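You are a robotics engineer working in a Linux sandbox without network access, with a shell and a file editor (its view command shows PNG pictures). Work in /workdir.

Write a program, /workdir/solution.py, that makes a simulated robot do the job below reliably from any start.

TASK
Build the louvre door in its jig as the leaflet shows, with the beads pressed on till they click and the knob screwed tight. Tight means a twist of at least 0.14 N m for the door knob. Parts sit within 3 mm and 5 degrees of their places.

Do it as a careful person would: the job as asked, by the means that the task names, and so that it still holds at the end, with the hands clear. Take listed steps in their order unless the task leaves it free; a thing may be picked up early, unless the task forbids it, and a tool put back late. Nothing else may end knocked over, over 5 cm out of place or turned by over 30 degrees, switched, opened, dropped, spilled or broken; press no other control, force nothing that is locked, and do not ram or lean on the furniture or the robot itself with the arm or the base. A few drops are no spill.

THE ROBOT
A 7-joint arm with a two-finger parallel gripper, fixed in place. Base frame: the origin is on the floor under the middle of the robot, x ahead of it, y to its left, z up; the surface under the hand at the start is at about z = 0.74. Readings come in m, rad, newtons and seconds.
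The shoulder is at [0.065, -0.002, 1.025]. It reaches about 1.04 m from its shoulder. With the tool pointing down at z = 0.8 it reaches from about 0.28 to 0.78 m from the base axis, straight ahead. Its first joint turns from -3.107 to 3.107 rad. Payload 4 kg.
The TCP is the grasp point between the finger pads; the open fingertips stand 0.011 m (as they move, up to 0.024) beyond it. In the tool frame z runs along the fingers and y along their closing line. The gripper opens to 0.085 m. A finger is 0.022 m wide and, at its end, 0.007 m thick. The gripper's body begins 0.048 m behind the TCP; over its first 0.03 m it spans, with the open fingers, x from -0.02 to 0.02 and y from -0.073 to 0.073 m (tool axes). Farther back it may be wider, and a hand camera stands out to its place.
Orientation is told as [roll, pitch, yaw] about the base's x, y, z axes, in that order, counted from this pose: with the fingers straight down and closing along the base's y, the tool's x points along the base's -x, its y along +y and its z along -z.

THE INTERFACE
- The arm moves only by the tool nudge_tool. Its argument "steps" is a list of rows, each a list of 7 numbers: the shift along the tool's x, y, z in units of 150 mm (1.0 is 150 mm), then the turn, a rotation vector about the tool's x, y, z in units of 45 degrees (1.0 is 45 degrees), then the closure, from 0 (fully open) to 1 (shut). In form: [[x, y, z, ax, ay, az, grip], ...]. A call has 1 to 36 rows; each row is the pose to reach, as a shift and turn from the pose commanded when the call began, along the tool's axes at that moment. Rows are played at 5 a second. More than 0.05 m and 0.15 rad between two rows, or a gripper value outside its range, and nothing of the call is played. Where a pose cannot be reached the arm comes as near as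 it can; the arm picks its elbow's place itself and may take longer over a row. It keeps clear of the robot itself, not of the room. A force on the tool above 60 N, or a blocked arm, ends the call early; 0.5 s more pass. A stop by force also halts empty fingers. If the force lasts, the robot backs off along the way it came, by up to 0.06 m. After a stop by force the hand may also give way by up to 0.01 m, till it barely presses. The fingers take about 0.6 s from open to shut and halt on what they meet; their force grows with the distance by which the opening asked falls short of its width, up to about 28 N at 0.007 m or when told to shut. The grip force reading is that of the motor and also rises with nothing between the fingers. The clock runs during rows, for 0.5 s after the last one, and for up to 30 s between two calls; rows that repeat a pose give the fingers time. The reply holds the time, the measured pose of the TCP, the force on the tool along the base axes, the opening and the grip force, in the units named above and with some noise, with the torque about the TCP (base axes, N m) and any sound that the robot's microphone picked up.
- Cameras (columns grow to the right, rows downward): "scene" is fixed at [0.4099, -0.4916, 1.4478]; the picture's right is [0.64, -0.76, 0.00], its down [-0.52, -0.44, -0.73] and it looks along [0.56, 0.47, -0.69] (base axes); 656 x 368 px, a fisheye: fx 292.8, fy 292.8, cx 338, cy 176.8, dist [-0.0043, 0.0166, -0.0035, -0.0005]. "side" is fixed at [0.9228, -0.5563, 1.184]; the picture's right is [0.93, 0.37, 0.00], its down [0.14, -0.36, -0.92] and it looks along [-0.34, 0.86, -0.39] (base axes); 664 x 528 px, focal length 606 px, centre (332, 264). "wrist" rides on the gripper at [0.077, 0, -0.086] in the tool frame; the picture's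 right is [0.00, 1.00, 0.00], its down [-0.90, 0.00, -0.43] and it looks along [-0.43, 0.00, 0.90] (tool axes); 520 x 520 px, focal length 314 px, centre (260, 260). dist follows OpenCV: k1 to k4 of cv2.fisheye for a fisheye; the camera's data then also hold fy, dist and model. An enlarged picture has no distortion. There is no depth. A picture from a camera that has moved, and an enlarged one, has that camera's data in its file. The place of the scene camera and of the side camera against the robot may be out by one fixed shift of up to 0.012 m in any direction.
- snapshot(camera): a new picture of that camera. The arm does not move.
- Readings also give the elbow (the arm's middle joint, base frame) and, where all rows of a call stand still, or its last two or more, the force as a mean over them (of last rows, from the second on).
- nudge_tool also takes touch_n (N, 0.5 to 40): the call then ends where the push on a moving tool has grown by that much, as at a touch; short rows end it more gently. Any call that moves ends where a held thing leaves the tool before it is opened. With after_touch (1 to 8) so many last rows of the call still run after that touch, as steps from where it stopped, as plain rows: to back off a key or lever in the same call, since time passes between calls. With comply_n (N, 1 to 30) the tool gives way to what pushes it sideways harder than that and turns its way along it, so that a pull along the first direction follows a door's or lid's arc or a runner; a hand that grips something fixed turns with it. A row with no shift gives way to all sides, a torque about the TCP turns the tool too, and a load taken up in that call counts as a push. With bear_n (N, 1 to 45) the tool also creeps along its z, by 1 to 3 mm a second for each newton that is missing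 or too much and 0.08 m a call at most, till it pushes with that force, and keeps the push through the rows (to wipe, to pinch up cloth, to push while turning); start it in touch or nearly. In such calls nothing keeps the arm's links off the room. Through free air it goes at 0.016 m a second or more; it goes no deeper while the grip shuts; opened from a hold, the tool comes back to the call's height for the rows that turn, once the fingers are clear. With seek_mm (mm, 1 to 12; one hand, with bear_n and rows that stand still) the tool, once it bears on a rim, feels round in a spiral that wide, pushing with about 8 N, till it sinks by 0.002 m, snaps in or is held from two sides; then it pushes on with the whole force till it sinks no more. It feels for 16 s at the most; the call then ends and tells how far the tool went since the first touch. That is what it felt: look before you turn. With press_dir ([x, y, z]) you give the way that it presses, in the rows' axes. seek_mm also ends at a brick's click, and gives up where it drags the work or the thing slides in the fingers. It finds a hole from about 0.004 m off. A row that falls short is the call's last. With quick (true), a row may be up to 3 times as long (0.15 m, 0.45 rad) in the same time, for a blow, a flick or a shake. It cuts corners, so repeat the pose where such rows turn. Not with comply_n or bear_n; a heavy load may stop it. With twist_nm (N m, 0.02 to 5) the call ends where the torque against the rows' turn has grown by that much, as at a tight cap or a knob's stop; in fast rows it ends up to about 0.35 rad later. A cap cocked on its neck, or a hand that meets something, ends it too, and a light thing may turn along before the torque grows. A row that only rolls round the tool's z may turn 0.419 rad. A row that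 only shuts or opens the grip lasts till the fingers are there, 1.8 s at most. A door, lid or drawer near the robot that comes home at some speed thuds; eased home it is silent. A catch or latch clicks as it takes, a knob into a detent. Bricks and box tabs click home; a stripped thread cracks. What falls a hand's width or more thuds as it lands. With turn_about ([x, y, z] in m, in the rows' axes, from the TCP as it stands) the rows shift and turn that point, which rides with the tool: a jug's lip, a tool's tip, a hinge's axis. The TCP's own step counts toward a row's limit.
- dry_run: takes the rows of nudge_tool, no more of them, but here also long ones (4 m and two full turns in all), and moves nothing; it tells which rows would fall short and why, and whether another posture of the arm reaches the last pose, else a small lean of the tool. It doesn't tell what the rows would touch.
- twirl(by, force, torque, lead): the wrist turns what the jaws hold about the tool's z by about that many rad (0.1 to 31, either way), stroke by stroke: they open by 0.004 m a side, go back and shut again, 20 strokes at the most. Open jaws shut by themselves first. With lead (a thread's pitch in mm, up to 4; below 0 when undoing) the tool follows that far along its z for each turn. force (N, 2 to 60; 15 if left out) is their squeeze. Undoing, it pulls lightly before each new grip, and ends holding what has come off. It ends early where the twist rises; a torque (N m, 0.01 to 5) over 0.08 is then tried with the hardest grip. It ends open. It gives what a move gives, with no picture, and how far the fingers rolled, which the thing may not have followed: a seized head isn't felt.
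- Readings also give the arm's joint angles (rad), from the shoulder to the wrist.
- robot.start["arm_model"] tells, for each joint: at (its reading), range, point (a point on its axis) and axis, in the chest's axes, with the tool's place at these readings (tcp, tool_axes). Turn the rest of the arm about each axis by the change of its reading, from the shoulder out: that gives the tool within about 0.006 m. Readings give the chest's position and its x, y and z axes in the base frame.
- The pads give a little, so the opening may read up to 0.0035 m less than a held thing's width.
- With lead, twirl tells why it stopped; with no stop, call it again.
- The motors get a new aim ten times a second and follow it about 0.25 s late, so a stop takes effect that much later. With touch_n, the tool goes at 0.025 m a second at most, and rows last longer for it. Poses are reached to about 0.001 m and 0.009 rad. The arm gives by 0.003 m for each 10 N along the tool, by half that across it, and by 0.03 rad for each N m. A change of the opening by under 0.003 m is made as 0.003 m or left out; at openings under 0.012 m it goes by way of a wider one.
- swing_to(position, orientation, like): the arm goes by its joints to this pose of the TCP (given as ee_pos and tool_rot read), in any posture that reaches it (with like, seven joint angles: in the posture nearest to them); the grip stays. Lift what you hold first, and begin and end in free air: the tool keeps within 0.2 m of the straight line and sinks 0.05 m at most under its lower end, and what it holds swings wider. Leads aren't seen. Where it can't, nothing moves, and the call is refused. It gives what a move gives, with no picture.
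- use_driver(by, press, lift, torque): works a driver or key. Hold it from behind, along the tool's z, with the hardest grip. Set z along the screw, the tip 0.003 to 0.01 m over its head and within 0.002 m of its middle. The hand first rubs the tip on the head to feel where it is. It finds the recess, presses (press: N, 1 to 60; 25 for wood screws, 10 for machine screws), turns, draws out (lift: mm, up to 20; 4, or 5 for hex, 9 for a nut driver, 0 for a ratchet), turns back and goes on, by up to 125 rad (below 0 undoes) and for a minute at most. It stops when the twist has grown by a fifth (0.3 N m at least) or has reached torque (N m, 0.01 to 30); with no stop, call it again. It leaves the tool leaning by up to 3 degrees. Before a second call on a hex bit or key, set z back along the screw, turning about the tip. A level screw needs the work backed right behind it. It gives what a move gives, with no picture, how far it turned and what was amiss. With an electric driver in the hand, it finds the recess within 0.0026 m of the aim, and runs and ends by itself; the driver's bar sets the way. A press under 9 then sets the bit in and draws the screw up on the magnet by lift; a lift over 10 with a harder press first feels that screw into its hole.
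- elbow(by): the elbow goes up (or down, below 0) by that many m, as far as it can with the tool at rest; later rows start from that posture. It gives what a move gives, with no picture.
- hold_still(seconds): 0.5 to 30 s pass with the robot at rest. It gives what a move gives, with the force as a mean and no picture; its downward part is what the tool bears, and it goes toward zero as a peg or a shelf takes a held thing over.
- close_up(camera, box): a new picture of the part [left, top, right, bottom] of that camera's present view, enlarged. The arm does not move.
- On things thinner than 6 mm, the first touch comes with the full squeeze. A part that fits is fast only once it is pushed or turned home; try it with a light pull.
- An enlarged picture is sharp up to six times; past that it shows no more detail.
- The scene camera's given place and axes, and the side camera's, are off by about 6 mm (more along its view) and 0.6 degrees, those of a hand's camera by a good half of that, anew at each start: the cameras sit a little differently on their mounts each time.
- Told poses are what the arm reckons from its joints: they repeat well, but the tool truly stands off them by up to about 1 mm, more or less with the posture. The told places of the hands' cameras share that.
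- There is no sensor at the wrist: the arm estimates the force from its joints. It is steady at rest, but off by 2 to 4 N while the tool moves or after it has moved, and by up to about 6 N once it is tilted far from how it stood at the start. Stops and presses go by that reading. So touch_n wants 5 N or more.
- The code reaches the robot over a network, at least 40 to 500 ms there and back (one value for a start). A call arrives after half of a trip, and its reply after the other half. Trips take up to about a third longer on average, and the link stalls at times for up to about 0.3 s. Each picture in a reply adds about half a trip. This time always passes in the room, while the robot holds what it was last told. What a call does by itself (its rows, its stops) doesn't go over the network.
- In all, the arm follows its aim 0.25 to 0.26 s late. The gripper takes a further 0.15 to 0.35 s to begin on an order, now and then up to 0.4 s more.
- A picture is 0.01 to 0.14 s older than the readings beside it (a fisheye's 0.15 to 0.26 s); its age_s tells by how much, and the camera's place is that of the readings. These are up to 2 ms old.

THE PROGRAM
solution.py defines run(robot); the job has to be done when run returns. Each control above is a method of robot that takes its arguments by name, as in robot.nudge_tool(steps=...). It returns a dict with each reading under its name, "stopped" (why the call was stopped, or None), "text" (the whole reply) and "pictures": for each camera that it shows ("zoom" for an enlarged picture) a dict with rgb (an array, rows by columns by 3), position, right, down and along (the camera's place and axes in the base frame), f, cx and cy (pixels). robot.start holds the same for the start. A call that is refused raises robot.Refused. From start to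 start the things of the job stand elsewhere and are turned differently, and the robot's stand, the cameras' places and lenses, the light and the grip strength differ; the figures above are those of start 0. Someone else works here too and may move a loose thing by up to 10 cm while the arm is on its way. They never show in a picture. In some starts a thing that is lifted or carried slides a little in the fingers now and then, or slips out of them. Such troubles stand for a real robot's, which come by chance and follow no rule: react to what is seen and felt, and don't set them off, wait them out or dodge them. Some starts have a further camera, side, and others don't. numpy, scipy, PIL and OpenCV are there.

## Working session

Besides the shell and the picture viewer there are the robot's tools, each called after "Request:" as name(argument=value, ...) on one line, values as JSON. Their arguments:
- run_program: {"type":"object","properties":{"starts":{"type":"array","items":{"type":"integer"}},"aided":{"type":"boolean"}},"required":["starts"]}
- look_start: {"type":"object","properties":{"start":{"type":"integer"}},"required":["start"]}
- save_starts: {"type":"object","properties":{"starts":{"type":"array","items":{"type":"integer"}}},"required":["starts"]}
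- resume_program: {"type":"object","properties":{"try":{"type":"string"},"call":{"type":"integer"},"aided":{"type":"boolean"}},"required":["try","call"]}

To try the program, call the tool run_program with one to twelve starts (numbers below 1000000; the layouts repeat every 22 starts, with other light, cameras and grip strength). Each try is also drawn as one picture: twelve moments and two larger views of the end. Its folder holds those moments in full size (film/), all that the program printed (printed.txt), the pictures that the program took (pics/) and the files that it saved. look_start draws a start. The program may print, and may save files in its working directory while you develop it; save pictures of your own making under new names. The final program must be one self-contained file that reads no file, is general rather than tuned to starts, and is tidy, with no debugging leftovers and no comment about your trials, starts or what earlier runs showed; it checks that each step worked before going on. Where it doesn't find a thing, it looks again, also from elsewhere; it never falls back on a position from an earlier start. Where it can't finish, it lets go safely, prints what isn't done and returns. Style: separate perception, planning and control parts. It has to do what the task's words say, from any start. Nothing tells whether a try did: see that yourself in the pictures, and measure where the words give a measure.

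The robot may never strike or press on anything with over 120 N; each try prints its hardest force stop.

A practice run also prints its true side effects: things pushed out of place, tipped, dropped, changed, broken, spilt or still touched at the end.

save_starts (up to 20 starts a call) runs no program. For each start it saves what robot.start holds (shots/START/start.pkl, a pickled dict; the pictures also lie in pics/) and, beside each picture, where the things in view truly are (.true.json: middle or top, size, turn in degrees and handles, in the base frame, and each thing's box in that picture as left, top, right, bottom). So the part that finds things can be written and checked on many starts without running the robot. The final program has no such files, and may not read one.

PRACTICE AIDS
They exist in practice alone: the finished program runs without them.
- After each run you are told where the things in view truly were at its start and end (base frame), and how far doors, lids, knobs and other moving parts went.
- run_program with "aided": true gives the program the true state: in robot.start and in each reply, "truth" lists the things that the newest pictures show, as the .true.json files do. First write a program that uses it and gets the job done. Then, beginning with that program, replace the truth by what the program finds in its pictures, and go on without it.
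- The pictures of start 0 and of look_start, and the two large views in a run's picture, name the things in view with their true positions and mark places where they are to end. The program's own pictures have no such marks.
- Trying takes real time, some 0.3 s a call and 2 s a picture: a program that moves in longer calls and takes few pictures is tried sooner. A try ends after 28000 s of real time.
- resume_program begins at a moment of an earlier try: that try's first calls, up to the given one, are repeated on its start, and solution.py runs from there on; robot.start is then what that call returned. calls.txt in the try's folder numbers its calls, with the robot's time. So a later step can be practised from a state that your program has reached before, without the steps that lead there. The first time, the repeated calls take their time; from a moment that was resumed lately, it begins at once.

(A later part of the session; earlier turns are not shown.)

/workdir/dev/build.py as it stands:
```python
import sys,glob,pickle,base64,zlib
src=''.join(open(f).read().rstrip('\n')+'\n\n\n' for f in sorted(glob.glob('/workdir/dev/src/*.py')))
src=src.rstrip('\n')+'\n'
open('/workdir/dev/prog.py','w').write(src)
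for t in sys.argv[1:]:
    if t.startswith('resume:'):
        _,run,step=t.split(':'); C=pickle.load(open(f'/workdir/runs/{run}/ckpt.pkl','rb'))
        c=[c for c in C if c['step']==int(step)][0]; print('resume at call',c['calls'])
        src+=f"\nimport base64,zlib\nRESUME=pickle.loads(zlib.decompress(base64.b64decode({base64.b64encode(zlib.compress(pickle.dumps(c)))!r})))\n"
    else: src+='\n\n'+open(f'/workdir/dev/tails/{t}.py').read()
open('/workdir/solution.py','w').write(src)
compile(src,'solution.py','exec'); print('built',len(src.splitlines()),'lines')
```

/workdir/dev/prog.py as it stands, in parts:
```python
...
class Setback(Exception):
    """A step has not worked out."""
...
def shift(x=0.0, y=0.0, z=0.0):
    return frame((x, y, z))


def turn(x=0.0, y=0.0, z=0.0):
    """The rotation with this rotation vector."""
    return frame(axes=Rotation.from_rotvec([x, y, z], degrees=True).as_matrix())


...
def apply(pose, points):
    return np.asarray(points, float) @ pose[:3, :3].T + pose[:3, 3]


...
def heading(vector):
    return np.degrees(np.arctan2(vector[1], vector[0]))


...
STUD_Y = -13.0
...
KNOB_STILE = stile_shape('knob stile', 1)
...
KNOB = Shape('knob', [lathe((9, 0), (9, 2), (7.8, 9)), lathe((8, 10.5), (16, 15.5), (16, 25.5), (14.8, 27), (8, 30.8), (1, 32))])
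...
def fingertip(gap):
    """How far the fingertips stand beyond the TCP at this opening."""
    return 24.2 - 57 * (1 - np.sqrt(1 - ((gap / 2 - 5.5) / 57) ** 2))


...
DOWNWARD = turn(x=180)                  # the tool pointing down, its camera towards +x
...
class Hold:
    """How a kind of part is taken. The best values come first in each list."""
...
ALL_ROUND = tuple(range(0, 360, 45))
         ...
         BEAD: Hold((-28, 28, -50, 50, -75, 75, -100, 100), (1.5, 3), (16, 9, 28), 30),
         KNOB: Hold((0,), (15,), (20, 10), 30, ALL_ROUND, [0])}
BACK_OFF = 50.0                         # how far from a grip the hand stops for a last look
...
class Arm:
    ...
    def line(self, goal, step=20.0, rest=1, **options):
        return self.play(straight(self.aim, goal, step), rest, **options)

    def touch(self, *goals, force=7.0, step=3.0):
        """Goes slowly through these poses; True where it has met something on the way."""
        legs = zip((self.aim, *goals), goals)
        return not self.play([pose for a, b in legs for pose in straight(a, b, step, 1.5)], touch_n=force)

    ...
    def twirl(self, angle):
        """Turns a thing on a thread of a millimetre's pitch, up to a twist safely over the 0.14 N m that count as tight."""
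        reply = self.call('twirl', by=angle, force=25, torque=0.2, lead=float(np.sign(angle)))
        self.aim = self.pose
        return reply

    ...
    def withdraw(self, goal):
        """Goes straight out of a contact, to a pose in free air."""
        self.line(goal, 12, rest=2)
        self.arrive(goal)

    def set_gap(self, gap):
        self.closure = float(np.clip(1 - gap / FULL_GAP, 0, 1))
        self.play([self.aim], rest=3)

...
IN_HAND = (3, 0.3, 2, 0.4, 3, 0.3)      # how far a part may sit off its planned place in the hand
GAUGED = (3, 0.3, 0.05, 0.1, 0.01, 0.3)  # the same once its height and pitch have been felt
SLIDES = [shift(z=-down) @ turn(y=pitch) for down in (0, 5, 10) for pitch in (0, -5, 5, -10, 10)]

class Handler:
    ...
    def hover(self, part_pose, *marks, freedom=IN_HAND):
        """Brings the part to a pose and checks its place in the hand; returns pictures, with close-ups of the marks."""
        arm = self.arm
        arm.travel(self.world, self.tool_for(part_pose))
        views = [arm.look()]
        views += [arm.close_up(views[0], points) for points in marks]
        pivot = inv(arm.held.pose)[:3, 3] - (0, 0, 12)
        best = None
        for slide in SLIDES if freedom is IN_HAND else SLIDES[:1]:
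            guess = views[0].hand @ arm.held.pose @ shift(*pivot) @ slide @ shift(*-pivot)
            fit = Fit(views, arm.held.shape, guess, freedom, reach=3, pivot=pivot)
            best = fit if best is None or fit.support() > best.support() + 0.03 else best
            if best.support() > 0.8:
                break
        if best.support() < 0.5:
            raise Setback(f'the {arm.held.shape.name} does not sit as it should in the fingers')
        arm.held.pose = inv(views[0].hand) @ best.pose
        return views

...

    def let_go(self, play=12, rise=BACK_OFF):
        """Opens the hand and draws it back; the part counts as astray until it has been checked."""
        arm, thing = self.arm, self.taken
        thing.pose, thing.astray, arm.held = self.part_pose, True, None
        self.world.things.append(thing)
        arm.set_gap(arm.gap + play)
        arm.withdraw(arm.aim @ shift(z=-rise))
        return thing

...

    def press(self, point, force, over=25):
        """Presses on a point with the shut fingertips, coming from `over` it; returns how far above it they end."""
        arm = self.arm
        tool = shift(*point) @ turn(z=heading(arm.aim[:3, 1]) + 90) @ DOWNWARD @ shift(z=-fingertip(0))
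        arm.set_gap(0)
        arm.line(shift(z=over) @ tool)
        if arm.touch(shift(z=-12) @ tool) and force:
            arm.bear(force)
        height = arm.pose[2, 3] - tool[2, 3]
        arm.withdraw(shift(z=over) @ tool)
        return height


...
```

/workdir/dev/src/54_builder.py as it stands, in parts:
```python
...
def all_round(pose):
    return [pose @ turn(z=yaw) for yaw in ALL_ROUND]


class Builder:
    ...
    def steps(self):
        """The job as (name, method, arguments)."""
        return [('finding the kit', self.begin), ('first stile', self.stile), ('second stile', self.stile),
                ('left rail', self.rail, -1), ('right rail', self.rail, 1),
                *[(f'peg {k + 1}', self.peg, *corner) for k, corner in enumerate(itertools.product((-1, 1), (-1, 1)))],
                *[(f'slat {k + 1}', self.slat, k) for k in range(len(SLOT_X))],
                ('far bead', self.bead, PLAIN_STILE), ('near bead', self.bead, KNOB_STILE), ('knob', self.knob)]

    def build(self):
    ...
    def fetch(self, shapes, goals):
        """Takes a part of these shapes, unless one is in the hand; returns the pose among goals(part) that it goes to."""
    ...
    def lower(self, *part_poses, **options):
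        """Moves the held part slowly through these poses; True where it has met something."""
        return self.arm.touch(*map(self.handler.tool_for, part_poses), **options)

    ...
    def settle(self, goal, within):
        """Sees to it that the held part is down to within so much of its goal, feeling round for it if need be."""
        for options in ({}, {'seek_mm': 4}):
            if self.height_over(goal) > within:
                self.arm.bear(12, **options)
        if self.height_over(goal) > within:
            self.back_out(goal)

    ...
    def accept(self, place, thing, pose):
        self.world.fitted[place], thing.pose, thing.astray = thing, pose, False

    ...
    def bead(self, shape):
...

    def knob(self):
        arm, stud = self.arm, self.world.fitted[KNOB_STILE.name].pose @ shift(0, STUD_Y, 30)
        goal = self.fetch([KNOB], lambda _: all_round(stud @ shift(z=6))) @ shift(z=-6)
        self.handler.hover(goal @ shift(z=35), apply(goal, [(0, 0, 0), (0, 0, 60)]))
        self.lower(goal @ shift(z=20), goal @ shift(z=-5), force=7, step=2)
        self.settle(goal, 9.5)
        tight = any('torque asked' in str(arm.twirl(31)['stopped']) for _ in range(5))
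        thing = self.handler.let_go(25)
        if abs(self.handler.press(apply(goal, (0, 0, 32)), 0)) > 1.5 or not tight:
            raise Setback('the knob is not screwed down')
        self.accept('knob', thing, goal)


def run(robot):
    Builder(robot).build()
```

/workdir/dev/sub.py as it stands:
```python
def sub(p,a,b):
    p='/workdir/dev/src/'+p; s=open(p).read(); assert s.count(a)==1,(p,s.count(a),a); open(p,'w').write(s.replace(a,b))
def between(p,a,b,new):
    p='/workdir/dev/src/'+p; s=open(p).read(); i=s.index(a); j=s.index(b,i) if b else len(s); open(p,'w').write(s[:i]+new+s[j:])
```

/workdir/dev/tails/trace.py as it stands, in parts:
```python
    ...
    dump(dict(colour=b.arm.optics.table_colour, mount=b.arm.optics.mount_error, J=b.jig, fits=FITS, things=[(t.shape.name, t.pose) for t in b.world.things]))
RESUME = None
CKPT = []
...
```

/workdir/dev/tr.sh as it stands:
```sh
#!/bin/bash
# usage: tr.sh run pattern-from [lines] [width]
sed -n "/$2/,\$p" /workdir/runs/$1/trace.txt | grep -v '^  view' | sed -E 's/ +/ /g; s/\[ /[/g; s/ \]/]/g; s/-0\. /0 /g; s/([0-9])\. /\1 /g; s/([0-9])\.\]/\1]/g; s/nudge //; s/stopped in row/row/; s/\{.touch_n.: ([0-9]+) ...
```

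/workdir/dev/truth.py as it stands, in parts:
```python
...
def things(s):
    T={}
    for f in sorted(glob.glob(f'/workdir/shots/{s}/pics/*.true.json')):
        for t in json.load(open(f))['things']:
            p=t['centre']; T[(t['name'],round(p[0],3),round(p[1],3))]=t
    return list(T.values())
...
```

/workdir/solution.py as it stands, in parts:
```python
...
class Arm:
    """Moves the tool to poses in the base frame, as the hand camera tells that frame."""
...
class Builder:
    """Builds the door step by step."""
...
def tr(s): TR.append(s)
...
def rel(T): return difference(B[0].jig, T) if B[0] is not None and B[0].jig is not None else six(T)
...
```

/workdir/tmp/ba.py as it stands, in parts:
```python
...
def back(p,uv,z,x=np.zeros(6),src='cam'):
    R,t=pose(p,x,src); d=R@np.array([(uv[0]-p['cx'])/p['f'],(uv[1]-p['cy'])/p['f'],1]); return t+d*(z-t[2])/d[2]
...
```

```bash
cd /workdir; dev/tr.sh 023_start14 '== 19' 32 300; dev/tr.sh 022_start14 '== 19' 32 300; cat tmp/sf.py; ls runs/023_start14 runs/023_start14/film
```

```text
== 19 knob
 #433 n=15 F=[0.2 0.7 -0.3] gap=0.0 | err=[-0.1 0.6 0.4 0 -0.2 0.2]
 fit94 knob v[93] d=[-3.14 -1.85 -0.01 0 0 1.88] sup=0.92/0.00 n=94
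 fit95 knob v[93] d=[-7.13 -1.82 -0.01 0 0 4.42] sup=0.92/0.00 n=94
 fit96 knob v[93] d=[-3.12 -5.82 -0.01 0 0 4.66] sup=0.92/0.00 n=94
 fit97 knob v[93] d=[0.86 -1.85 -0.01 0 0 1.11] sup=0.93/0.00 n=94
 fit98 knob v[93] d=[-3.13 2.17 -0.01 0 0 -1.02] sup=0.91/0.00 n=94
 take knob at [189 216 -11 0 0 97] (0, 15, 20, 315, 0, 0, 0) w=31.8
 #436 n=4 F=[0.4 1.2 -0.1] gap=51.7 | err=[-0.1 0.4 0 0 -0.1 0.2]
 #437 n=7 F=[-0.4 -0.2 0.8] gap=51.7 | err=[0.1 0.1 0.4 -0.1 0.2 0.1]
 fit99 knob v[94, 95] d=[-0.09 0.26 -0.14 -0.01 -0.01 0] sup=0.95/0.00 n=190
 #440 n=12 T9 F=[-0.5 0.8 0.7] gap=51.7 | err=[-0.5 0.3 0 -0.1 0.2 0.1]
 #441 n=4 F=[-0.2 1.5 1.6] gap=31.6 | err=[0.3 -0.2 -0.6 0.3 0 0.1]
 #442 n=5 F=[-0.6 1.3 -0.7] gap=31.6 | err=[0.1 0.4 -0.8 0.3 0 -0] part=[189 216 19.4]
 #443 n=14 F=[0 0.3 1] gap=31.6 | err=[-0.5 -0.2 -0.2 -0.1 -0.1 -0] part=[-1.1 -101.7 65.2]
 fit100 knob v[96, 97] d=[0.3 -0.85 -0.08 -1.93 -3.01 -0.02] sup=0.97/0.00 n=124
 #446 n=22 T7 F=[-2.1 0.3 2.9] gap=31.6 row 14: TOUCH' | err=[-1.1 -0.2 -18.3 0.3 0.1 -0] part=[-1.6 -101 43.3]
 #447 n=13 {'bear_n': 12, 'press_dir': [0.060836524184966316, -0.013506574058367733, 0.9980563560151792]} F=[-3.5 0.5 11] gap=31.6 | err=[0.8 -0.3 0.3 0.2 0.1 -0] part=[-1.4 -100.3 42.9]
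 #448 n=13 {'bear_n': 12, 'press_dir': [0.059964006479444595, -0.009981839033427217, 0.9981506303241228], 'seek_mm': 4} F=[-3.7 -0.3 10.1] gap=31.6 row 13: it sank and bears again, or is held from two sides; the commanded pose is now the measured one the tool went since the first touch: [-0.0004, -0
 #449 twirl n=0 {'by': 31, 'force': 25, 'torque': 0.2, 'lead': 1.0} F=[-0.2 -0.1 0.7] gap=47.2 fingers rolled: 16.755 / strokes: 6
 #450 twirl n=0 {'by': 31, 'force': 25, 'torque': 0.2, 'lead': 1.0} F=[1.2 -0.8 2.2] gap=47.2 fingers rolled: 12.566 / strokes: 5
 #451 twirl n=0 {'by': 31, 'force': 25, 'torque': 0.2, 'lead': 1.0} F=[-0.8 -0.4 1.9] gap=0.0 the grip shut on nothing fingers rolled: 8.29 / strokes: 4
!! knob: the knob has slipped out of the fingers
 #452 n=21 F=[-0.4 -0.8 0.2] gap=0.0 | err=[0.3 -0.3 0.5 0 0.2 -0.2]
 #454 n=9 F=[-0.6 -1.1 1.1] gap=0.0 | err=[-0.7 0.1 -0.1 0 0.2 -0.2]
 #456 n=14 F=[1 0.1 1.9] gap=0.0 | err=[0.3 -0.3 0 -0.1 -0.1 0.2]
 fit101 knob v[101] d=[-0.41 -7.1 0 0 0 -0.35] sup=0.18/0.00 n=113
 fit102 knob v[101] d=[-4.39 -7.08 0 0 0 -0.1] sup=0.17/0.00 n=113
 fit103 knob v[101] d=[-2.47 1.32 0 0 0 0.35] sup=0.06/0.00 n=98
 fit104 knob v[101] d=[-2.45 -2.42 0 0 0 0.42] sup=0.06/0.00 n=94
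 fit105 knob v[101] d=[-0.41 -3.12 0 0 0 -0.64] sup=0.19/0.00 n=113
 #459 n=23 F=[1 -1.4 1.5] gap=0.0 | err=[0 0.4 -0.1 0.3 0 -0]
== 19 knob []
 #412 n=15 F=[-1.6 -0.4 1.6] gap=0.0 | err=[0.5 -0.2 2.4 0 -0.2 0]
 #413 n=3 F=[-1.5 -0.2 0.2] gap=0.0 | err=[0 -0.2 -0.8 0.1 0.2 0.1]
 fit101 knob v[95] d=[-1.87 -3.1 0 0 0 3.53] sup=0.46/0.00 n=31
 fit102 knob v[95] d=[-5.79 -3.16 0 0 0 0.12] sup=0.43/0.00 n=31
 fit103 knob v[95] d=[-4.17 -4.64 0 0 0 -0.12] sup=0.45/0.00 n=31
 fit104 knob v[95] d=[-0.17 -0.64 0 0 0 -0.11] sup=0.45/0.00 n=31
 fit105 knob v[95] d=[-1.79 0.84 0 0 0 -0.08] sup=0.43/0.00 n=31
 #415 n=9 F=[-0.3 -1 0.4] gap=0.0 | err=[-0.6 0.8 -0.8 0.3 0 -0.1]
 #416 n=3 F=[-0.9 -1 1.5] gap=0.0 | err=[0.2 -0.3 0.8 -0.2 0.3 -0.1]
 fit106 knob v[96] d=[-3.65 -0.92 0 0 0 -0.01] sup=0.53/0.00 n=14
 fit107 knob v[96] d=[-6.49 -2.43 0 0 0 -0.01] sup=0.55/0.00 n=14
 fit108 knob v[96] d=[-3.65 -4.91 0 0 0 -0.01] sup=0.53/0.00 n=14
 fit109 knob v[96] d=[0.33 -0.93 0 0 0 -0] sup=0.53/0.00 n=14
 fit110 knob v[96] d=[-2.51 1.55 0 0 0 -0.01] sup=0.52/0.00 n=14
 #418 n=4 F=[-1 -1 1.6] gap=51.7 | err=[0.2 -0.3 0.3 -0.1 0.2 -0.1]
 #419 n=10 F=[-0.1 -0.5 2.6] gap=51.7 | err=[0.4 -0.5 0.2 -0.3 0 0.2]
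 fit111 knob v[97, 98] d=[-0.46 1.15 -0.04 0 0 0] sup=0.56/0.00 n=188
 #422 n=13 T9 F=[0 1.4 2.3] gap=51.7 | err=[-0.1 0 -0.3 -0.2 0.1 0.2]
 #423 n=4 F=[0.2 1.5 2.3] gap=31.6 | err=[-0.1 -0.2 -0.3 -0.2 0.1 0.2]
 #424 n=5 F=[2 0 -0.1] gap=31.6 | err=[0.2 -0.2 0.4 -0.2 0.1 0.2] part=[189.1 216.7 17.8]
 #425 n=14 F=[0.1 0.1 -0.2] gap=31.6 | err=[-0.7 0.5 -0.5 0.2 0 0.1] part=[-0.5 -101.5 65.4]
 fit112 knob v[99, 100] d=[-1.19 0.72 -2.9 -0.07 -0.27 0.03] sup=0.96/0.00 n=113
 #428 n=21 T7 F=[-3.2 -0.4 0.8] gap=31.6 row 18: TOUCH' | err=[-0.8 0.5 -8.7 0.2 0 0.2] part=[-0.6 -101.6 33.7]
 #429 twirl n=0 {'by': 31, 'force': 25, 'torque': 0.2, 'lead': 1} F=[0.4 -1 -0.1] gap=47.2 fingers rolled: 16.755 / strokes: 6
 #430 twirl n=0 {'by': 31, 'force': 25, 'torque': 0.2, 'lead': 1} F=[-0.3 -2.2 2.1] gap=47.2 fingers rolled: 12.566 / strokes: 5
 #431 twirl n=0 {'by': 31, 'force': 25, 'torque': 0.2, 'lead': 1} F=[1.8 1.4 4.1] gap=47.6 the twist at the wrist rose to the torque asked for fingers rolled: 7.854 / strokes: 5
 #432 n=4 F=[1.7 1.4 4.2] gap=72.4 | err=[0 0 0 0 0 0]
 #433 n=7 F=[2 0.8 1.2] gap=72.4 | err=[0.3 0.2 0.6 0 0 0]
 #434 n=21 F=[-1.5 -0.6 1.5] gap=72.4 | err=[0.1 -0.8 0 -0.3 -0.2 0.1]
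 #436 n=8 F=[-0.8 0.3 2.1] gap=72.4 | err=[-0.1 0.3 -0.5 -0.2 0.2 -0.1]
 #438 n=9 F=[-0.8 -0.8 1.5] gap=72.4 | err=[-0.5 -0.8 0.4 0.2 -0.2 0.1]
import sys; sys.path.insert(0,'dev')
from viz import *
ims=[]
for a in sys.argv[2:]:
    d,k=a.split(':'); V,X=loadlog(d)
    if k[0]=='v': im=cv2.resize(V[int(k[1:])].rgb[...,::-1],None,fx=2,fy=2); L=[im]
    else:
        _,vs,name,guess,pose,scr=X['fits'][int(k)]; L=[overlay(V[j],SHAPES[name],pose,2,[Thing(SHAPES[n],p) for n,p in scr]) for j in vs]
    for im in L: cv2.putText(im,a[4:],(5,35),0,1.2,(0,255,255),2); ims.append(im)
c=int(sys.argv[1]); tile(ims,c,min(600,1700//c))
runs/023_start14:
calls.txt
ckpt.pkl
film
film.png
log.pkl
pics
printed.txt
solution.py
trace.txt

runs/023_start14/film:
00_0s.png
01_37s.png
02_92s.png
03_148s.png
04_210s.png
05_297s.png
06_413s.png
07_574s.png
08_753s.png
09_983s.png
10_1167s.png
11_1351s.png
```

```bash
cd /workdir; grep -n '#448\|#449' runs/023_start14/trace.txt | cut -c1-900;  grep -n -A12 '== 19' runs/023_start11/trace.txt | head -0; dev/tr.sh 023_start11 'take knob' 16 600; python3 tmp/sf.py 3 023_start14:100 023_start14:v98 023_start14:v99 023_start14:v101 022_start14:112
```

```text
589:  #448 nudge n=13 {'bear_n': 12, 'press_dir': [0.059964006479444595, -0.009981839033427217, 0.9981506303241228], 'seek_mm': 4} F=[-3.7 -0.3 10.1] gap=31.6 stopped in row 13: it sank and bears again, or is held from two sides; the commanded pose is now the measured one the tool went since the first touch: [-0.0004, -0.0019, -0.0064] | err=[-0.1  1.9  6.4  0.1  0.3  0.1] part=[   0.5 -100.6   36.5]
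590:  #449 twirl n=0 {'by': 31, 'force': 25, 'torque': 0.2, 'lead': 1.0} F=[-0.2 -0.1  0.7] gap=47.2  fingers rolled: 16.755 / strokes: 6
 take knob stile at [-244 -27 -12 0 0 95] (0, 14, 20, 0, 0, 0, 0) w=44.0
 #37 n=4 F=[0.8 0.5 -2.3] gap=64.4 | err=[-0.3 0 0.2 -0.2 0.1 -0.3]
 #38 n=10 F=[-0.1 -0.2 -0.9] gap=64.4 | err=[-0.9 -0.1 0.7 0.1 0.1 -0.1]
 fit14 knob stile v[18] d=[0.06 -0.65 0.02 -0.02 -0.04 0.03] sup=0.88/0.84 n=261
 #40 n=11 T9 F=[-0.3 2.3 -0.7] gap=64.1 | err=[-0.3 0.3 0.3 0.1 0 -0.1]
 #41 n=4 F=[-0.2 2.4 -0.6] gap=44.0 | err=[-0.2 0.1 0.1 0.1 0 -0.2]
 #42 n=7 F=[-1.5 0.7 -4.4] gap=44.0 | err=[-0.5 0.3 -0.1 -0.2 -0.2 -0.1] part=[-242.8 -27.7 33.4]
 #43 n=19 F=[-0.4 0.5 -3.4] gap=44.0 | err=[-0.2 0 -0.3 -0.1 0 -0.4] part=[-0.2 -88 22.3]
 fit15 knob stile v[19] d=[0.07 -0.4 -0.09 -0.82 0.21 -0.1] sup=0.87/0.97 n=199
 #45 n=12 T12 F=[-0.2 0.3 -2.1] gap=44.0 row 12: TOUCH' | err=[0.1 -0.9 -7.1 0 0 0.1] part=[0.1 -88.2 0.1]
 #46 n=4 F=[-0.3 0.3 -0.2] gap=56.3 | err=[0.1 -0.9 -0.1 0 0 0.1]
 #47 n=7 F=[-1.5 0.9 -0.1] gap=56.3 | err=[0.1 -1 -0.4 0.1 0 0.1]
 fit16 knob stile v[20] d=[0.31 -0.24 0.02 -0.07 -0.06 -0.03] sup=0.85/0.87 n=260
== 1 second stile
 #49 n=21 F=[-1 0.9 -2.6] gap=56.3 | err=[1.1 0.6 0.4 0 0 -0]
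 #50 n=3 F=[1.1 0.9 -3.3] gap=56.3 | err=[-0.4 0.4 -1 0 0 -0]
```

View /workdir/tmp/a.png

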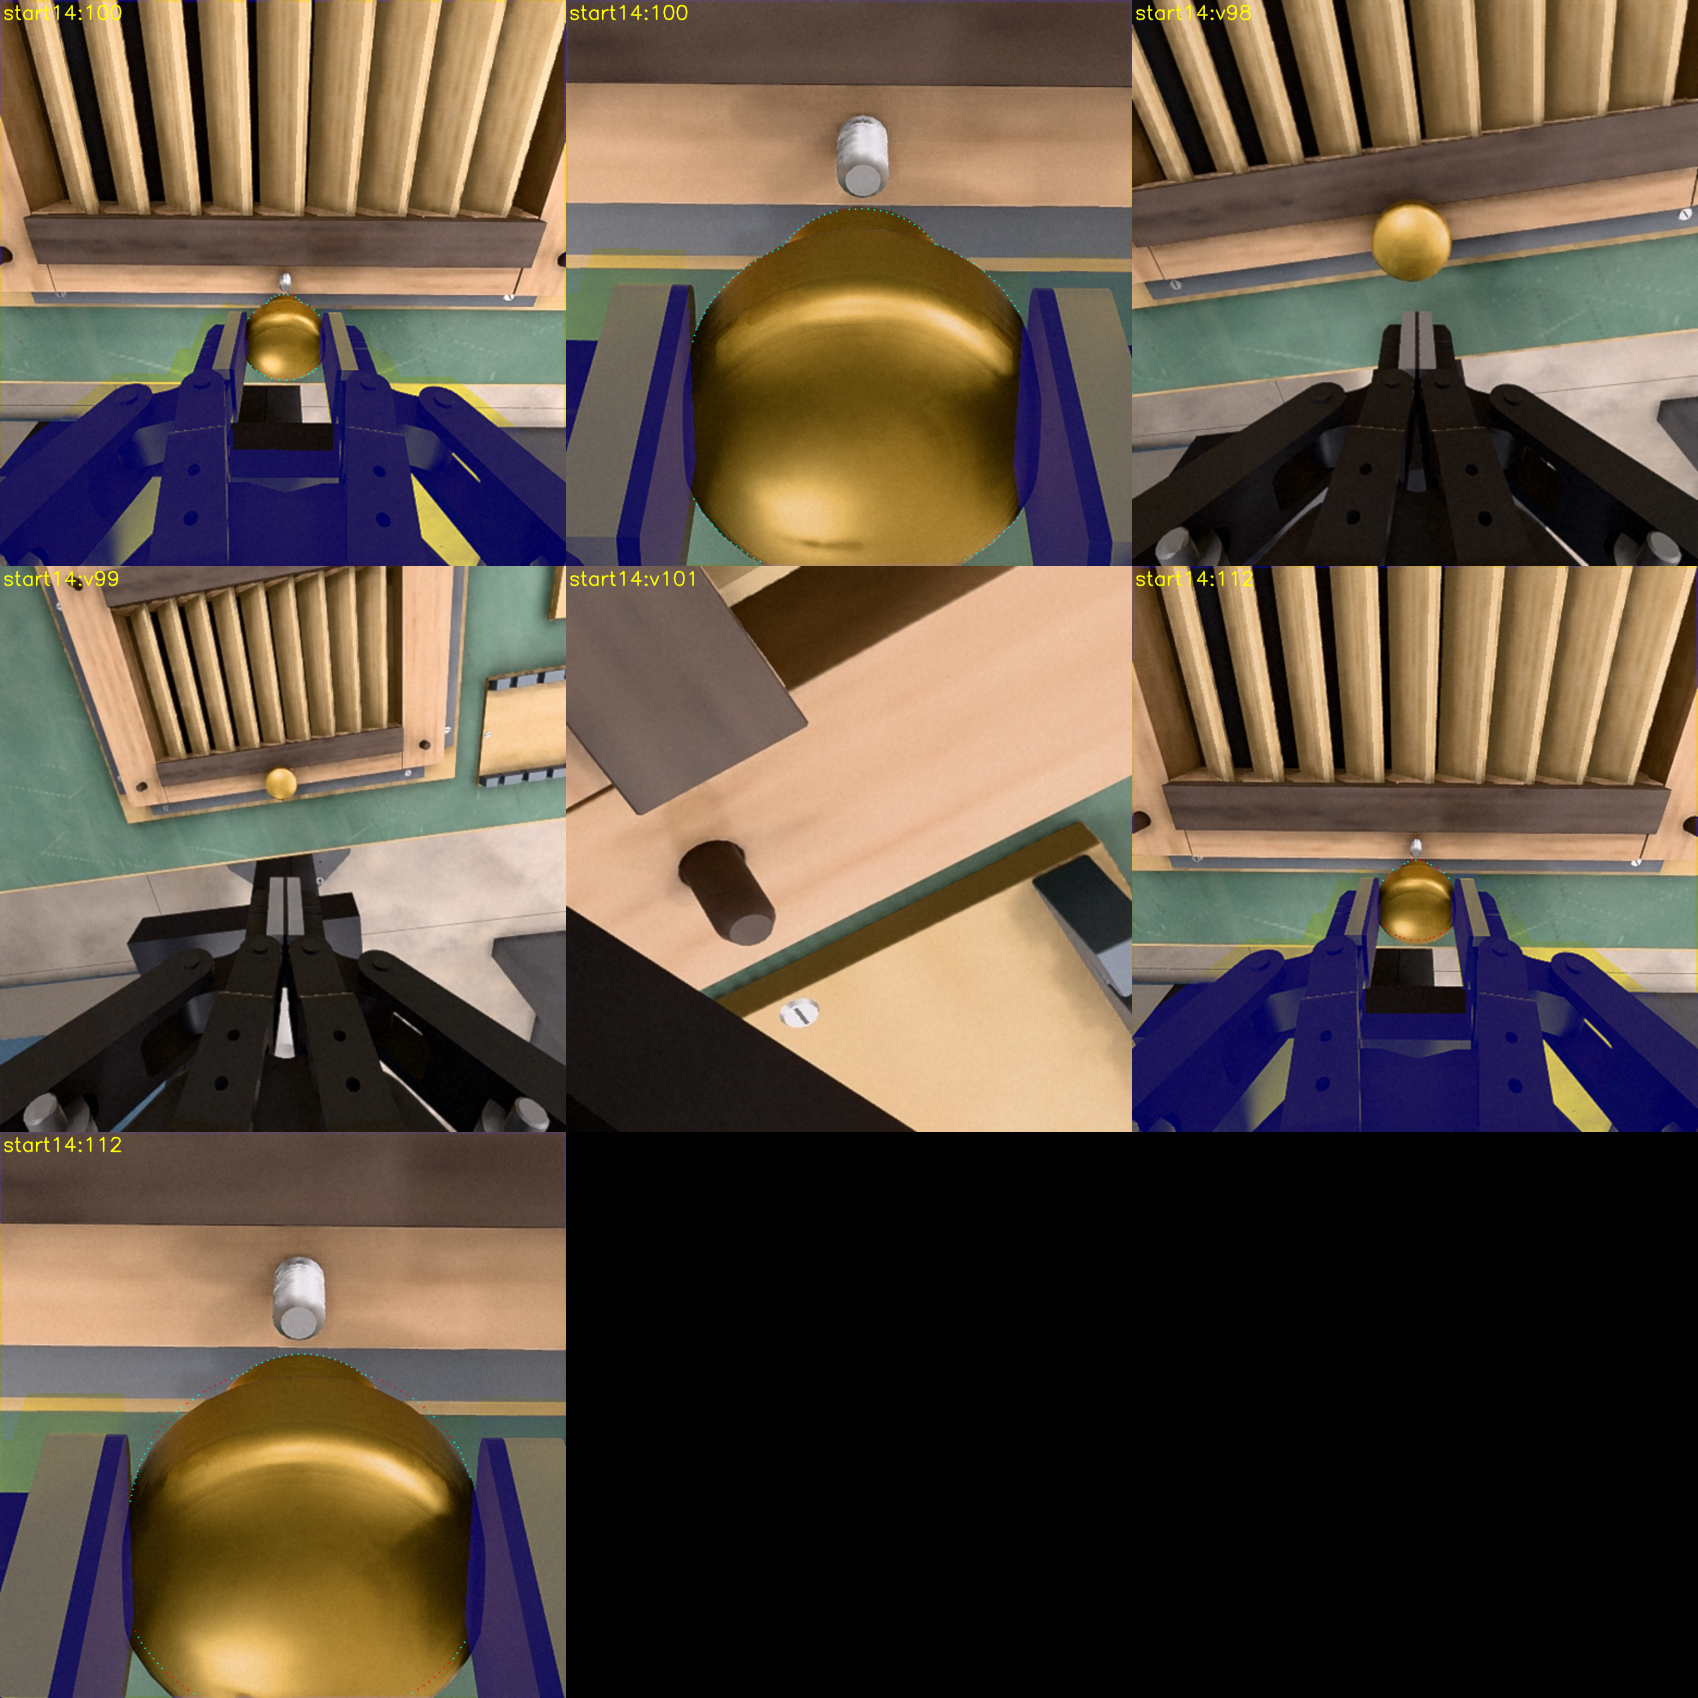

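```bash
cd /workdir; cat > dev/tails/x2.py <<'EOF'
_tw = Arm.twirl
def _twirl(s, a):
    try: r = _tw(s, a)
    finally: tr('  TW ' + s.reply['text'].replace('\n', ' / ')[:700] + f" rel={rel(s.pose)}")
    return r
Arm.twirl = _twirl
_steps2 = Builder.attempt
ATTEMPTS = 1
EOF
python3 dev/build.py log trace resume:023_start14:19 t1 x2; sed -n '/^def run/,$p' solution.py | tail -22
```

```text
resume at call 432
built 1732 lines
    tr(f'== {k} {name}')
    return _attempt(s, name, *a)
Builder.attempt = _att
Builder.steps = lambda s: _steps(s)[RESUME['step'] + 1 if RESUME else 0:LAST + 2]
def run(robot):
    b = B[0] = Builder(Counting(robot))
    try:
        if RESUME: restore(RESUME)
        b.build()
    except Exception as e:
        import traceback; tr(traceback.format_exc()); print('END', repr(e))
    save()


_tw = Arm.twirl
def _twirl(s, a):
    try: r = _tw(s, a)
    finally: tr('  TW ' + s.reply['text'].replace('\n', ' / ')[:700] + f" rel={rel(s.pose)}")
    return r
Arm.twirl = _twirl
_steps2 = Builder.attempt
ATTEMPTS = 1
```

Request:
resume_program(try="023_start14", call=432, aided=true)

```text
start 14: the program ran to its end; ended at 938 s after 31 calls; force stops 0; side effects: none; picture: runs/024_start14/film.png
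truly, at the start (base frame, m): knob stile middle [0.481, 0.206, 0.761], turned -1.0 degrees; plain stile middle [0.483, 0.275, 0.755], turned -2.0 degrees; door rail middle [0.786, -0.309, 0.755], turned -10.0 degrees; door rail middle [0.77, 0.446, 0.755], turned -79.0 degrees; walnut peg middle [0.587, 0.378, 0.767], turned 180.0 degrees; walnut peg middle [0.587, 0.342, 0.767], turned 180.0 degrees; walnut peg middle [0.623, 0.378, 0.767], turned 180.0 degrees; walnut peg middle [0.623, 0.342, 0.767], turned 180.0 degrees; louvre slat middle [0.39, -0.291, 0.77], turned -90.0 degrees; louvre slat middle [0.39, -0.317, 0.77], turned -90.0 degrees; louvre slat middle [0.39, -0.343, 0.77], turned -90.0 degrees; louvre slat middle [0.39, -0.369, 0.77], turned -90.0 degrees; louvre slat middle [0.39, -0.395, 0.77], turned -90.0 degrees; louvre slat middle [0.39, -0.421, 0.77], turned -90.0 degrees; louvre slat middle [0.39, -0.447, 0.77], turned -90.0 degrees; louvre slat middle [0.39, -0.473, 0.77], turned -90.0 degrees
truly, at the end (base frame, m): knob stile middle [0.397, -0.05, 0.773], turned -90.0 degrees; plain stile middle [0.573, -0.05, 0.767], turned -90.0 degrees; door rail middle [0.485, 0.097, 0.767], turned 90.0 degrees; door rail middle [0.485, -0.197, 0.767], turned -90.0 degrees; walnut peg middle [0.397, -0.197, 0.773], turned 91.0 degrees; walnut peg middle [0.398, 0.097, 0.773], turned 135.0 degrees; walnut peg middle [0.573, -0.197, 0.773], turned 135.0 degrees; walnut peg middle [0.574, 0.097, 0.773], turned 135.0 degrees; louvre slat middle [0.485, 0.056, 0.768], turned -90.0 degrees; louvre slat middle [0.486, 0.03, 0.768], turned -90.0 degrees; louvre slat middle [0.485, 0.004, 0.768], turned -90.0 degrees; louvre slat middle [0.486, -0.022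, 0.768], turned -90.0 degrees; louvre slat middle [0.485, -0.048, 0.768], turned -90.0 degrees; louvre slat middle [0.485, -0.074, 0.768], turned -90.0 degrees; louvre slat middle [0.485, -0.1, 0.768], turned -90.0 degrees; louvre slat middle [0.485, -0.126, 0.768], turned -90.0 degrees
finding the kit: the jig is not in view
Not done: finding the kit, first stile, second stile, left rail, right rail, peg 1, peg 2, peg 3, peg 4, slat 1, slat 2, slat 3, slat 4, slat 5, slat 6, slat 7, slat 8, slat 9, far bead, near bead, knob
```

```bash
cd /workdir; python3 - <<'EOF'
s=open('dev/tails/trace.py').read()
s=s[:s.index('RESUME = None')]
open('dev/tails/trace.py','w').write(s)
EOF
python3 dev/build.py log trace t1 resume:023_start14:19 x2
```

```text
resume at call 432
built 1719 lines
```

Request:
resume_program(try="023_start14", call=432, aided=true)

```text
start 14: the program ran to its end; ended at 1113 s after 26 calls; force stops 0; side effects: none; picture: runs/025_start14/film.png
truly, at the start (base frame, m): knob stile middle [0.481, 0.206, 0.761], turned -1.0 degrees; plain stile middle [0.483, 0.275, 0.755], turned -2.0 degrees; door rail middle [0.786, -0.309, 0.755], turned -10.0 degrees; door rail middle [0.77, 0.446, 0.755], turned -79.0 degrees; walnut peg middle [0.587, 0.378, 0.767], turned 180.0 degrees; walnut peg middle [0.587, 0.342, 0.767], turned 180.0 degrees; walnut peg middle [0.623, 0.378, 0.767], turned 180.0 degrees; walnut peg middle [0.623, 0.342, 0.767], turned 180.0 degrees; louvre slat middle [0.39, -0.291, 0.77], turned -90.0 degrees; louvre slat middle [0.39, -0.317, 0.77], turned -90.0 degrees; louvre slat middle [0.39, -0.343, 0.77], turned -90.0 degrees; louvre slat middle [0.39, -0.369, 0.77], turned -90.0 degrees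; louvre slat middle [0.39, -0.395, 0.77], turned -90.0 degrees; louvre slat middle [0.39, -0.421, 0.77], turned -90.0 degrees; louvre slat middle [0.39, -0.447, 0.77], turned -90.0 degrees; louvre slat middle [0.39, -0.473, 0.77], turned -90.0 degrees
truly, at the end (base frame, m): knob stile middle [0.397, -0.05, 0.773], turned -90.0 degrees; plain stile middle [0.573, -0.05, 0.767], turned -90.0 degrees; door rail middle [0.485, 0.097, 0.767], turned 90.0 degrees; door rail middle [0.485, -0.197, 0.767], turned -90.0 degrees; walnut peg middle [0.397, -0.197, 0.773], turned 90.0 degrees; walnut peg middle [0.397, 0.097, 0.773], turned 135.0 degrees; walnut peg middle [0.573, -0.197, 0.773], turned 135.0 degrees; walnut peg middle [0.574, 0.097, 0.773], turned 135.0 degrees; louvre slat middle [0.485, 0.057, 0.768], turned -90.0 degrees; louvre slat middle [0.485, 0.031, 0.768], turned -90.0 degrees; louvre slat middle [0.485, 0.005, 0.768], turned -90.0 degrees; louvre slat middle [0.485, -0.021, 0.768], turned -90.0 degrees; louvre slat middle [0.485, -0.047, 0.768], turned -90.0 degrees; louvre slat middle [0.485, -0.073, 0.768], turned -90.0 degrees; louvre slat middle [0.485, -0.099, 0.768], turned -90.0 degrees; louvre slat middle [0.485, -0.125, 0.768], turned -90.0 degrees
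The door is built.
```

```bash
cd /workdir; dev/tr.sh 025_start14 '== 19' 40 900 | tail -24
```

```text
 fit5 knob v[2, 3] d=[-0.12 0.62 -0.14 -0.01 -0.01 0] sup=0.96/0.00 n=190
 #440 n=12 T9 F=[-0.5 0.9 0.4] gap=51.7 | err=[0.2 -0.1 0.6 0.1 -0.1 0.1]
 #441 n=4 F=[-0.6 1 0.3] gap=32.1 | err=[0.3 -0.3 0.1 0.1 -0.1 0.1]
 #442 n=5 F=[-1 0.6 -0.9] gap=32.1 | err=[-0.1 -0.3 0.4 0.1 -0.1 0.1] part=[188.4 216.2 18.2]
 #443 n=14 F=[0 0.1 0.8] gap=32.1 | err=[-0.2 0.4 0.5 0 0.2 -0.1] part=[-0.6 -101.2 64.5]
 fit6 knob v[4, 5] d=[0.36 -0.8 0.54 -1.93 -3.03 -0.04] sup=0.97/0.00 n=124
 #446 n=22 T7 F=[-1.7 -0.6 2.5] gap=32.1 row 17: TOUCH' | err=[-1 0.9 -11.8 0.1 0 0] part=[-0.4 -101.4 36.8]
 #447 twirl n=0 {'by': 31, 'force': 25, 'torque': 0.2, 'lead': 1.0} F=[0 -0.9 1] gap=47.2 fingers rolled: 16.755 / strokes: 6
 TW clock: 976.4 / ee_pos: [0.3852, -0.0497, 0.8241] / tool_rot: [-0.061, 0.02, -1.056] / force: [-0.3, -0.7, 1.2] / mean force: [0.04, -0.93, 0.99] / moment: [0.1, -0.08, -0.18] / finger_gap: 0.0472 / gripper_force: 0.0 / joint angles: [0.7, 0.803, 1.288, 2.171, -0.908, 0.993, -3.067] / elbow: [0.3008, 0.1899, 1.3131] / chest position: [-0.0, -0.0002, 1.0249] / chest axes: [[1.0, 0.0, 0.0], [0.0, 1.0, 0.0], [0.0, 0.0, 1.0]] / fingers rolled: 16.755 / strokes: 6 rel=[-0.71 -99.83 72.7 45.93 -173.71 5.76]
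 #448 twirl n=0 {'by': 31, 'force': 25, 'torque': 0.2, 'lead': 1.0} F=[-0.1 -1.1 1.4] gap=47.2 fingers rolled: 12.566 / strokes: 5
 TW clock: 1039.0 / ee_pos: [0.3854, -0.0493, 0.8262] / tool_rot: [-0.051, 0.016, -1.058] / force: [-0.7, -1.1, 1.6] / mean force: [-0.06, -1.14, 1.45] / moment: [0.11, -0.17, -0.09] / finger_gap: 0.0472 / gripper_force: 0.0 / joint angles: [0.703, 0.787, 1.288, 2.178, -0.908, 0.983, -3.067] / elbow: [0.297, 0.1879, 1.317] / chest position: [-0.0, -0.0002, 1.0249] / chest axes: [[1.0, 0.0, 0.0], [0.0, 1.0, 0.0], [0.0, 0.0, 1.0]] / fingers rolled: 12.566 / strokes: 5 rel=[-1.11 -99.63 74.8 45.76 -173.86 4.8]
 #449 twirl n=0 {'by': 31, 'force': 25, 'torque': 0.2, 'lead': 1.0} F=[-0.8 -0.9 0.8] gap=46.8 the twist at the wrist rose to the torque asked for fingers rolled: 7.854 / strokes: 5
 TW clock: 1094.6 / ee_pos: [0.3857, -0.0495, 0.8268] / tool_rot: [0.058, 0.023, 1.354] / force: [-0.8, -0.9, 0.8] / mean force: [-0.76, -0.92, 0.77] / moment: [0.16, -0.13, -0.09] / finger_gap: 0.0468 / gripper_force: 0.0 / joint angles: [0.335, 0.503, 0.637, 2.157, -0.435, 0.674, -1.185] / elbow: [0.2571, 0.0621, 1.3918] / chest position: [-0.0, -0.0002, 1.0249] / chest axes: [[1.0, 0.0, 0.0], [0.0, 1.0, 0.0], [0.0, 0.0, 1.0]] / fingers rolled: 7.854 / strokes: 5 / stopped: the twist at the wrist rose to the torque asked for rel=[-0.91 -99.33 75.4 175.52 -19.03 1.45]
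 #450 n=4 F=[-0.8 -0.9 0.8] gap=71.5 | err=[0 0.1 0 0 0.1 0]
 #451 n=7 F=[-0.4 0.6 0.1] gap=71.5 | err=[0.7 0.5 0.2 0 0 0]
 #452 n=4 F=[-0.3 0.5 -0] gap=0.0 | err=[0.6 0.5 0.3 0 0.1 0]
 #453 n=2 F=[-0.5 0.5 1.1] gap=0.0 | err=[-0.3 -0.1 0.6 0.1 0 -0.1]
 #454 n=14 {'touch_n': 7.0} F=[-0.2 1.3 3.4] gap=0.0 row 11: TOUCH' | err=[0.1 0.6 -11.7 0.1 0 -0.1]
 #455 n=5 F=[-0.4 -0.4 1.6] gap=0.0 | err=[0 -0.2 -0.2 0.2 0 -0.1]
 press height -0.33
== 20 clearing off
 #456 n=4 F=[-0.3 -0.4 1.5] gap=42.8 | err=[0 0 0 0.1 0 -0.1]
 #457 n=19 F=[-0.1 -1.4 1] gap=42.8 | err=[0.4 -0.3 0.4 -0.1 0 0.1]
!! The door is built.
```

```bash
cd /workdir; cp -r dev/src tmp/src_025; cat dev/sub.py; python3 - <<'EOF'
import sys; sys.path.insert(0,'dev')
from sub import *
sub('32_grips',"KNOB: Hold((0,), (15,), (20, 10), 30, ALL_ROUND, [0])}","KNOB: Hold((0,), (10,), (20, 10), 30, ALL_ROUND, [0])}")
sub('52_handler',"SLIDES = [","UNTILTED = (3, 1, 2, 0.01, 0.01, 0.01)  # the same for a part whose tilt does not show\nSLIDES = [")
sub('52_handler',"for slide in SLIDES if freedom is IN_HAND else SLIDES[:1]:","for slide in SLIDES[:1] if freedom is GAUGED else SLIDES:")
sub('52_handler','''    def let_go(self, play=12, rise=BACK_OFF):
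        """Opens the hand and draws it back; the part counts as astray until it has been checked."""
        arm, thing = self.arm, self.taken
        thing.pose, thing.astray, arm.held = self.part_pose, True, None
        self.world.things.append(thing)
        arm.set_gap(arm.gap + play)
''','''    def hand_over(self):
        """Counts the part among the things on the table again, as astray until it has been checked."""
        thing = self.taken
        thing.pose, thing.astray, self.arm.held = self.part_pose, True, None
        self.world.things.append(thing)
        return thing

    def let_go(self, play=12, rise=BACK_OFF):
        """Opens the hand and draws it back."""
        arm, thing = self.arm, self.hand_over()
        arm.set_gap(arm.gap + play)
''')
sub('54_builder',"('near bead', self.bead, KNOB_STILE), ('knob', self.knob)]","('near bead', self.bead, KNOB_STILE),\n                ('knob', self.knob), ('tightening the knob', self.tighten)]")
between('54_builder',"    def knob(self):","def run(robot):",'''    def knob(self):
        stud = self.world.fitted[KNOB_STILE.name].pose @ shift(0, STUD_Y, 30)
        goal = self.fetch([KNOB], lambda _: all_round(stud @ shift(z=6))) @ shift(z=-6)
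        self.handler.hover(goal @ shift(z=35), apply(goal, [(0, 0, 0), (0, 0, 60)]), freedom=UNTILTED)
        self.lower(goal @ shift(z=20), goal @ shift(z=-5), force=7, step=2)
        self.settle(goal, 9.5)
        self.accept('knob', self.handler.hand_over(), goal)

    def tighten(self):
        arm, knob = self.arm, self.world.fitted['knob']
        if arm.gap < 0.9 * KNOB.width:
            self.take_hold(knob)
        for _ in range(5):
            tight = 'torque asked' in str(arm.twirl(31)['stopped'])
            if tight:
                break
            self.take_hold(knob)
        arm.set_gap(KNOB.width + 24)
        arm.withdraw(arm.aim @ shift(z=-BACK_OFF))
        height = self.handler.press(apply(knob.pose, (0, 0, 32)), 0)
        if tight and height > 1.5:          # it has jammed on the way down
            self.take_hold(knob)
            arm.twirl(-2 * np.pi * min(7.5 - height, 2))
        if abs(height) > 1.5 or not tight:
            raise Setback('the knob is not screwed down')

    def take_hold(self, knob):
        """Sets the open fingers round the knob on its stud, just clear of the bead."""
        self.arm.set_gap(KNOB.width + 16)
        if not self.arm.line(self.handler.upright_at(apply(knob.pose, (0, 0, 14)), KNOB.width), 5, touch_n=10):
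            raise Setback('something is in the way at the knob')


''')
sub('52_handler','''    def press(self, point, force, over=25):''','''    def upright_at(self, point, gap):
        """The tool pointing down, turned as it is now, with its fingertips at this point."""
        return shift(*point) @ turn(z=heading(self.arm.aim[:3, 1]) + 90) @ DOWNWARD @ shift(z=-fingertip(gap))

    def press(self, point, force, over=25):''')
sub('52_handler','''        arm = self.arm
        tool = shift(*point) @ turn(z=heading(arm.aim[:3, 1]) + 90) @ DOWNWARD @ shift(z=-fingertip(0))
''','''        arm, tool = self.arm, self.upright_at(point, 0)
''')
EOF
sed -n '/def knob/,$p' dev/src/54_builder.py | tail -12
python3 dev/build.py log trace t1 resume:023_start14:19 x2
```

```text
def sub(p,a,b):
    p='/workdir/dev/src/'+p; s=open(p).read(); assert s.count(a)==1,(p,s.count(a),a); open(p,'w').write(s.replace(a,b))
def between(p,a,b,new):
    p='/workdir/dev/src/'+p; s=open(p).read(); i=s.index(a); j=s.index(b,i) if b else len(s); open(p,'w').write(s[:i]+new+s[j:])
        self.handler.hover(goal @ shift(z=35), apply(goal, [(0, 0, 0), (0, 0, 60)]))
        self.lower(goal @ shift(z=20), goal @ shift(z=-5), force=7, step=2)
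        self.settle(goal, 9.5)
        tight = any('torque asked' in str(arm.twirl(31)['stopped']) for _ in range(5))
        thing = self.handler.let_go(25)
        if abs(self.handler.press(apply(goal, (0, 0, 32)), 0)) > 1.5 or not tight:
            raise Setback('the knob is not screwed down')
        self.accept('knob', thing, goal)


def run(robot):
    Builder(robot).build()
resume at call 432
built 1719 linesTraceback (most recent call last):
  File "<stdin>", line 3, in <module>
  File "/workdir/dev/sub.py", line 2, in sub
    p='/workdir/dev/src/'+p; s=open(p).read(); assert s.count(a)==1,(p,s.count(a),a); open(p,'w').write(s.replace(a,b))
                               ~~~~^^^
FileNotFoundError: [Errno 2] No such file or directory: '/workdir/dev/src/32_grips'
```

```bash
cd /workdir; cat > dev/sub.py <<'EOF'
def _p(p): return '/workdir/dev/src/'+(p if p.endswith('.py') else p+'.py')
def sub(p,a,b):
    p=_p(p); s=open(p).read(); assert s.count(a)==1,(p,s.count(a),a); open(p,'w').write(s.replace(a,b))
def between(p,a,b,new):
    p=_p(p); s=open(p).read(); i=s.index(a); j=s.index(b,i) if b else len(s); open(p,'w').write(s[:i]+new+s[j:])
EOF
python3 - <<'EOF'
import sys; sys.path.insert(0,'dev')
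from sub import *
sub('32_grips',"KNOB: Hold((0,), (15,), (20, 10), 30, ALL_ROUND, [0])}","KNOB: Hold((0,), (10,), (20, 10), 30, ALL_ROUND, [0])}")
sub('52_handler',"SLIDES = [","UNTILTED = (3, 1, 2, 0.01, 0.01, 0.01)  # the same for a part whose tilt does not show\nSLIDES = [")
sub('52_handler',"for slide in SLIDES if freedom is IN_HAND else SLIDES[:1]:","for slide in SLIDES[:1] if freedom is GAUGED else SLIDES:")
sub('52_handler','''    def let_go(self, play=12, rise=BACK_OFF):
        """Opens the hand and draws it back; the part counts as astray until it has been checked."""
        arm, thing = self.arm, self.taken
        thing.pose, thing.astray, arm.held = self.part_pose, True, None
        self.world.things.append(thing)
        arm.set_gap(arm.gap + play)
''','''    def hand_over(self):
        """Counts the part among the things on the table again, as astray until it has been checked."""
        thing = self.taken
        thing.pose, thing.astray, self.arm.held = self.part_pose, True, None
        self.world.things.append(thing)
        return thing

    def let_go(self, play=12, rise=BACK_OFF):
        """Opens the hand and draws it back."""
        arm, thing = self.arm, self.hand_over()
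        arm.set_gap(arm.gap + play)
''')
sub('54_builder',"('near bead', self.bead, KNOB_STILE), ('knob', self.knob)]","('near bead', self.bead, KNOB_STILE),\n                ('knob', self.knob), ('tightening the knob', self.tighten)]")
between('54_builder',"    def knob(self):","def run(robot):",'''    def knob(self):
        stud = self.world.fitted[KNOB_STILE.name].pose @ shift(0, STUD_Y, 30)
        goal = self.fetch([KNOB], lambda _: all_round(stud @ shift(z=6))) @ shift(z=-6)
        self.handler.hover(goal @ shift(z=35), apply(goal, [(0, 0, 0), (0, 0, 60)]), freedom=UNTILTED)
        self.lower(goal @ shift(z=20), goal @ shift(z=-5), force=7, step=2)
        self.settle(goal, 9.5)
        self.accept('knob', self.handler.hand_over(), goal)

    def tighten(self):
        arm, knob = self.arm, self.world.fitted['knob']
        tight = any('torque asked' in self.screw(knob, 31) for _ in range(5))
        height = self.handler.press(apply(knob.pose, (0, 0, 32)), 0)
        if tight and height > 1.5:          # it has jammed on its way down
            self.screw(knob, -2 * np.pi * np.clip(7 - height, 1, 2))
        if abs(height) > 1.5 or not tight:
            raise Setback('the knob is not screwed down')

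    def screw(self, knob, angle):
        """Turns the knob on its stud, with the fingertips just clear of the bead; returns why the turning has ended."""
        arm, tool = self.arm, self.handler.upright_at(apply(knob.pose, (0, 0, 14)), KNOB.width)
        arm.set_gap(KNOB.width + 16)
        ending = 'blocked' if arm.touch(tool, force=10, step=5) else str(arm.twirl(angle)['stopped'])
        arm.set_gap(KNOB.width + 16)
        arm.withdraw(shift(z=45) @ arm.aim)
        return ending


''')
sub('52_handler','''    def press(self, point, force, over=25):''','''    def upright_at(self, point, gap):
        """The tool pointing down, turned as it is now, with its fingertips at this point."""
        return shift(*point) @ turn(z=heading(self.arm.aim[:3, 1]) + 90) @ DOWNWARD @ shift(z=-fingertip(gap))

    def press(self, point, force, over=25):''')
sub('52_handler','''        arm = self.arm
        tool = shift(*point) @ turn(z=heading(arm.aim[:3, 1]) + 90) @ DOWNWARD @ shift(z=-fingertip(0))
''','''        arm, tool = self.arm, self.upright_at(point, 0)
''')
EOF
python3 dev/build.py log trace t1 resume:023_start14:19 x2
```

```text
resume at call 432
built 1743 lines
```

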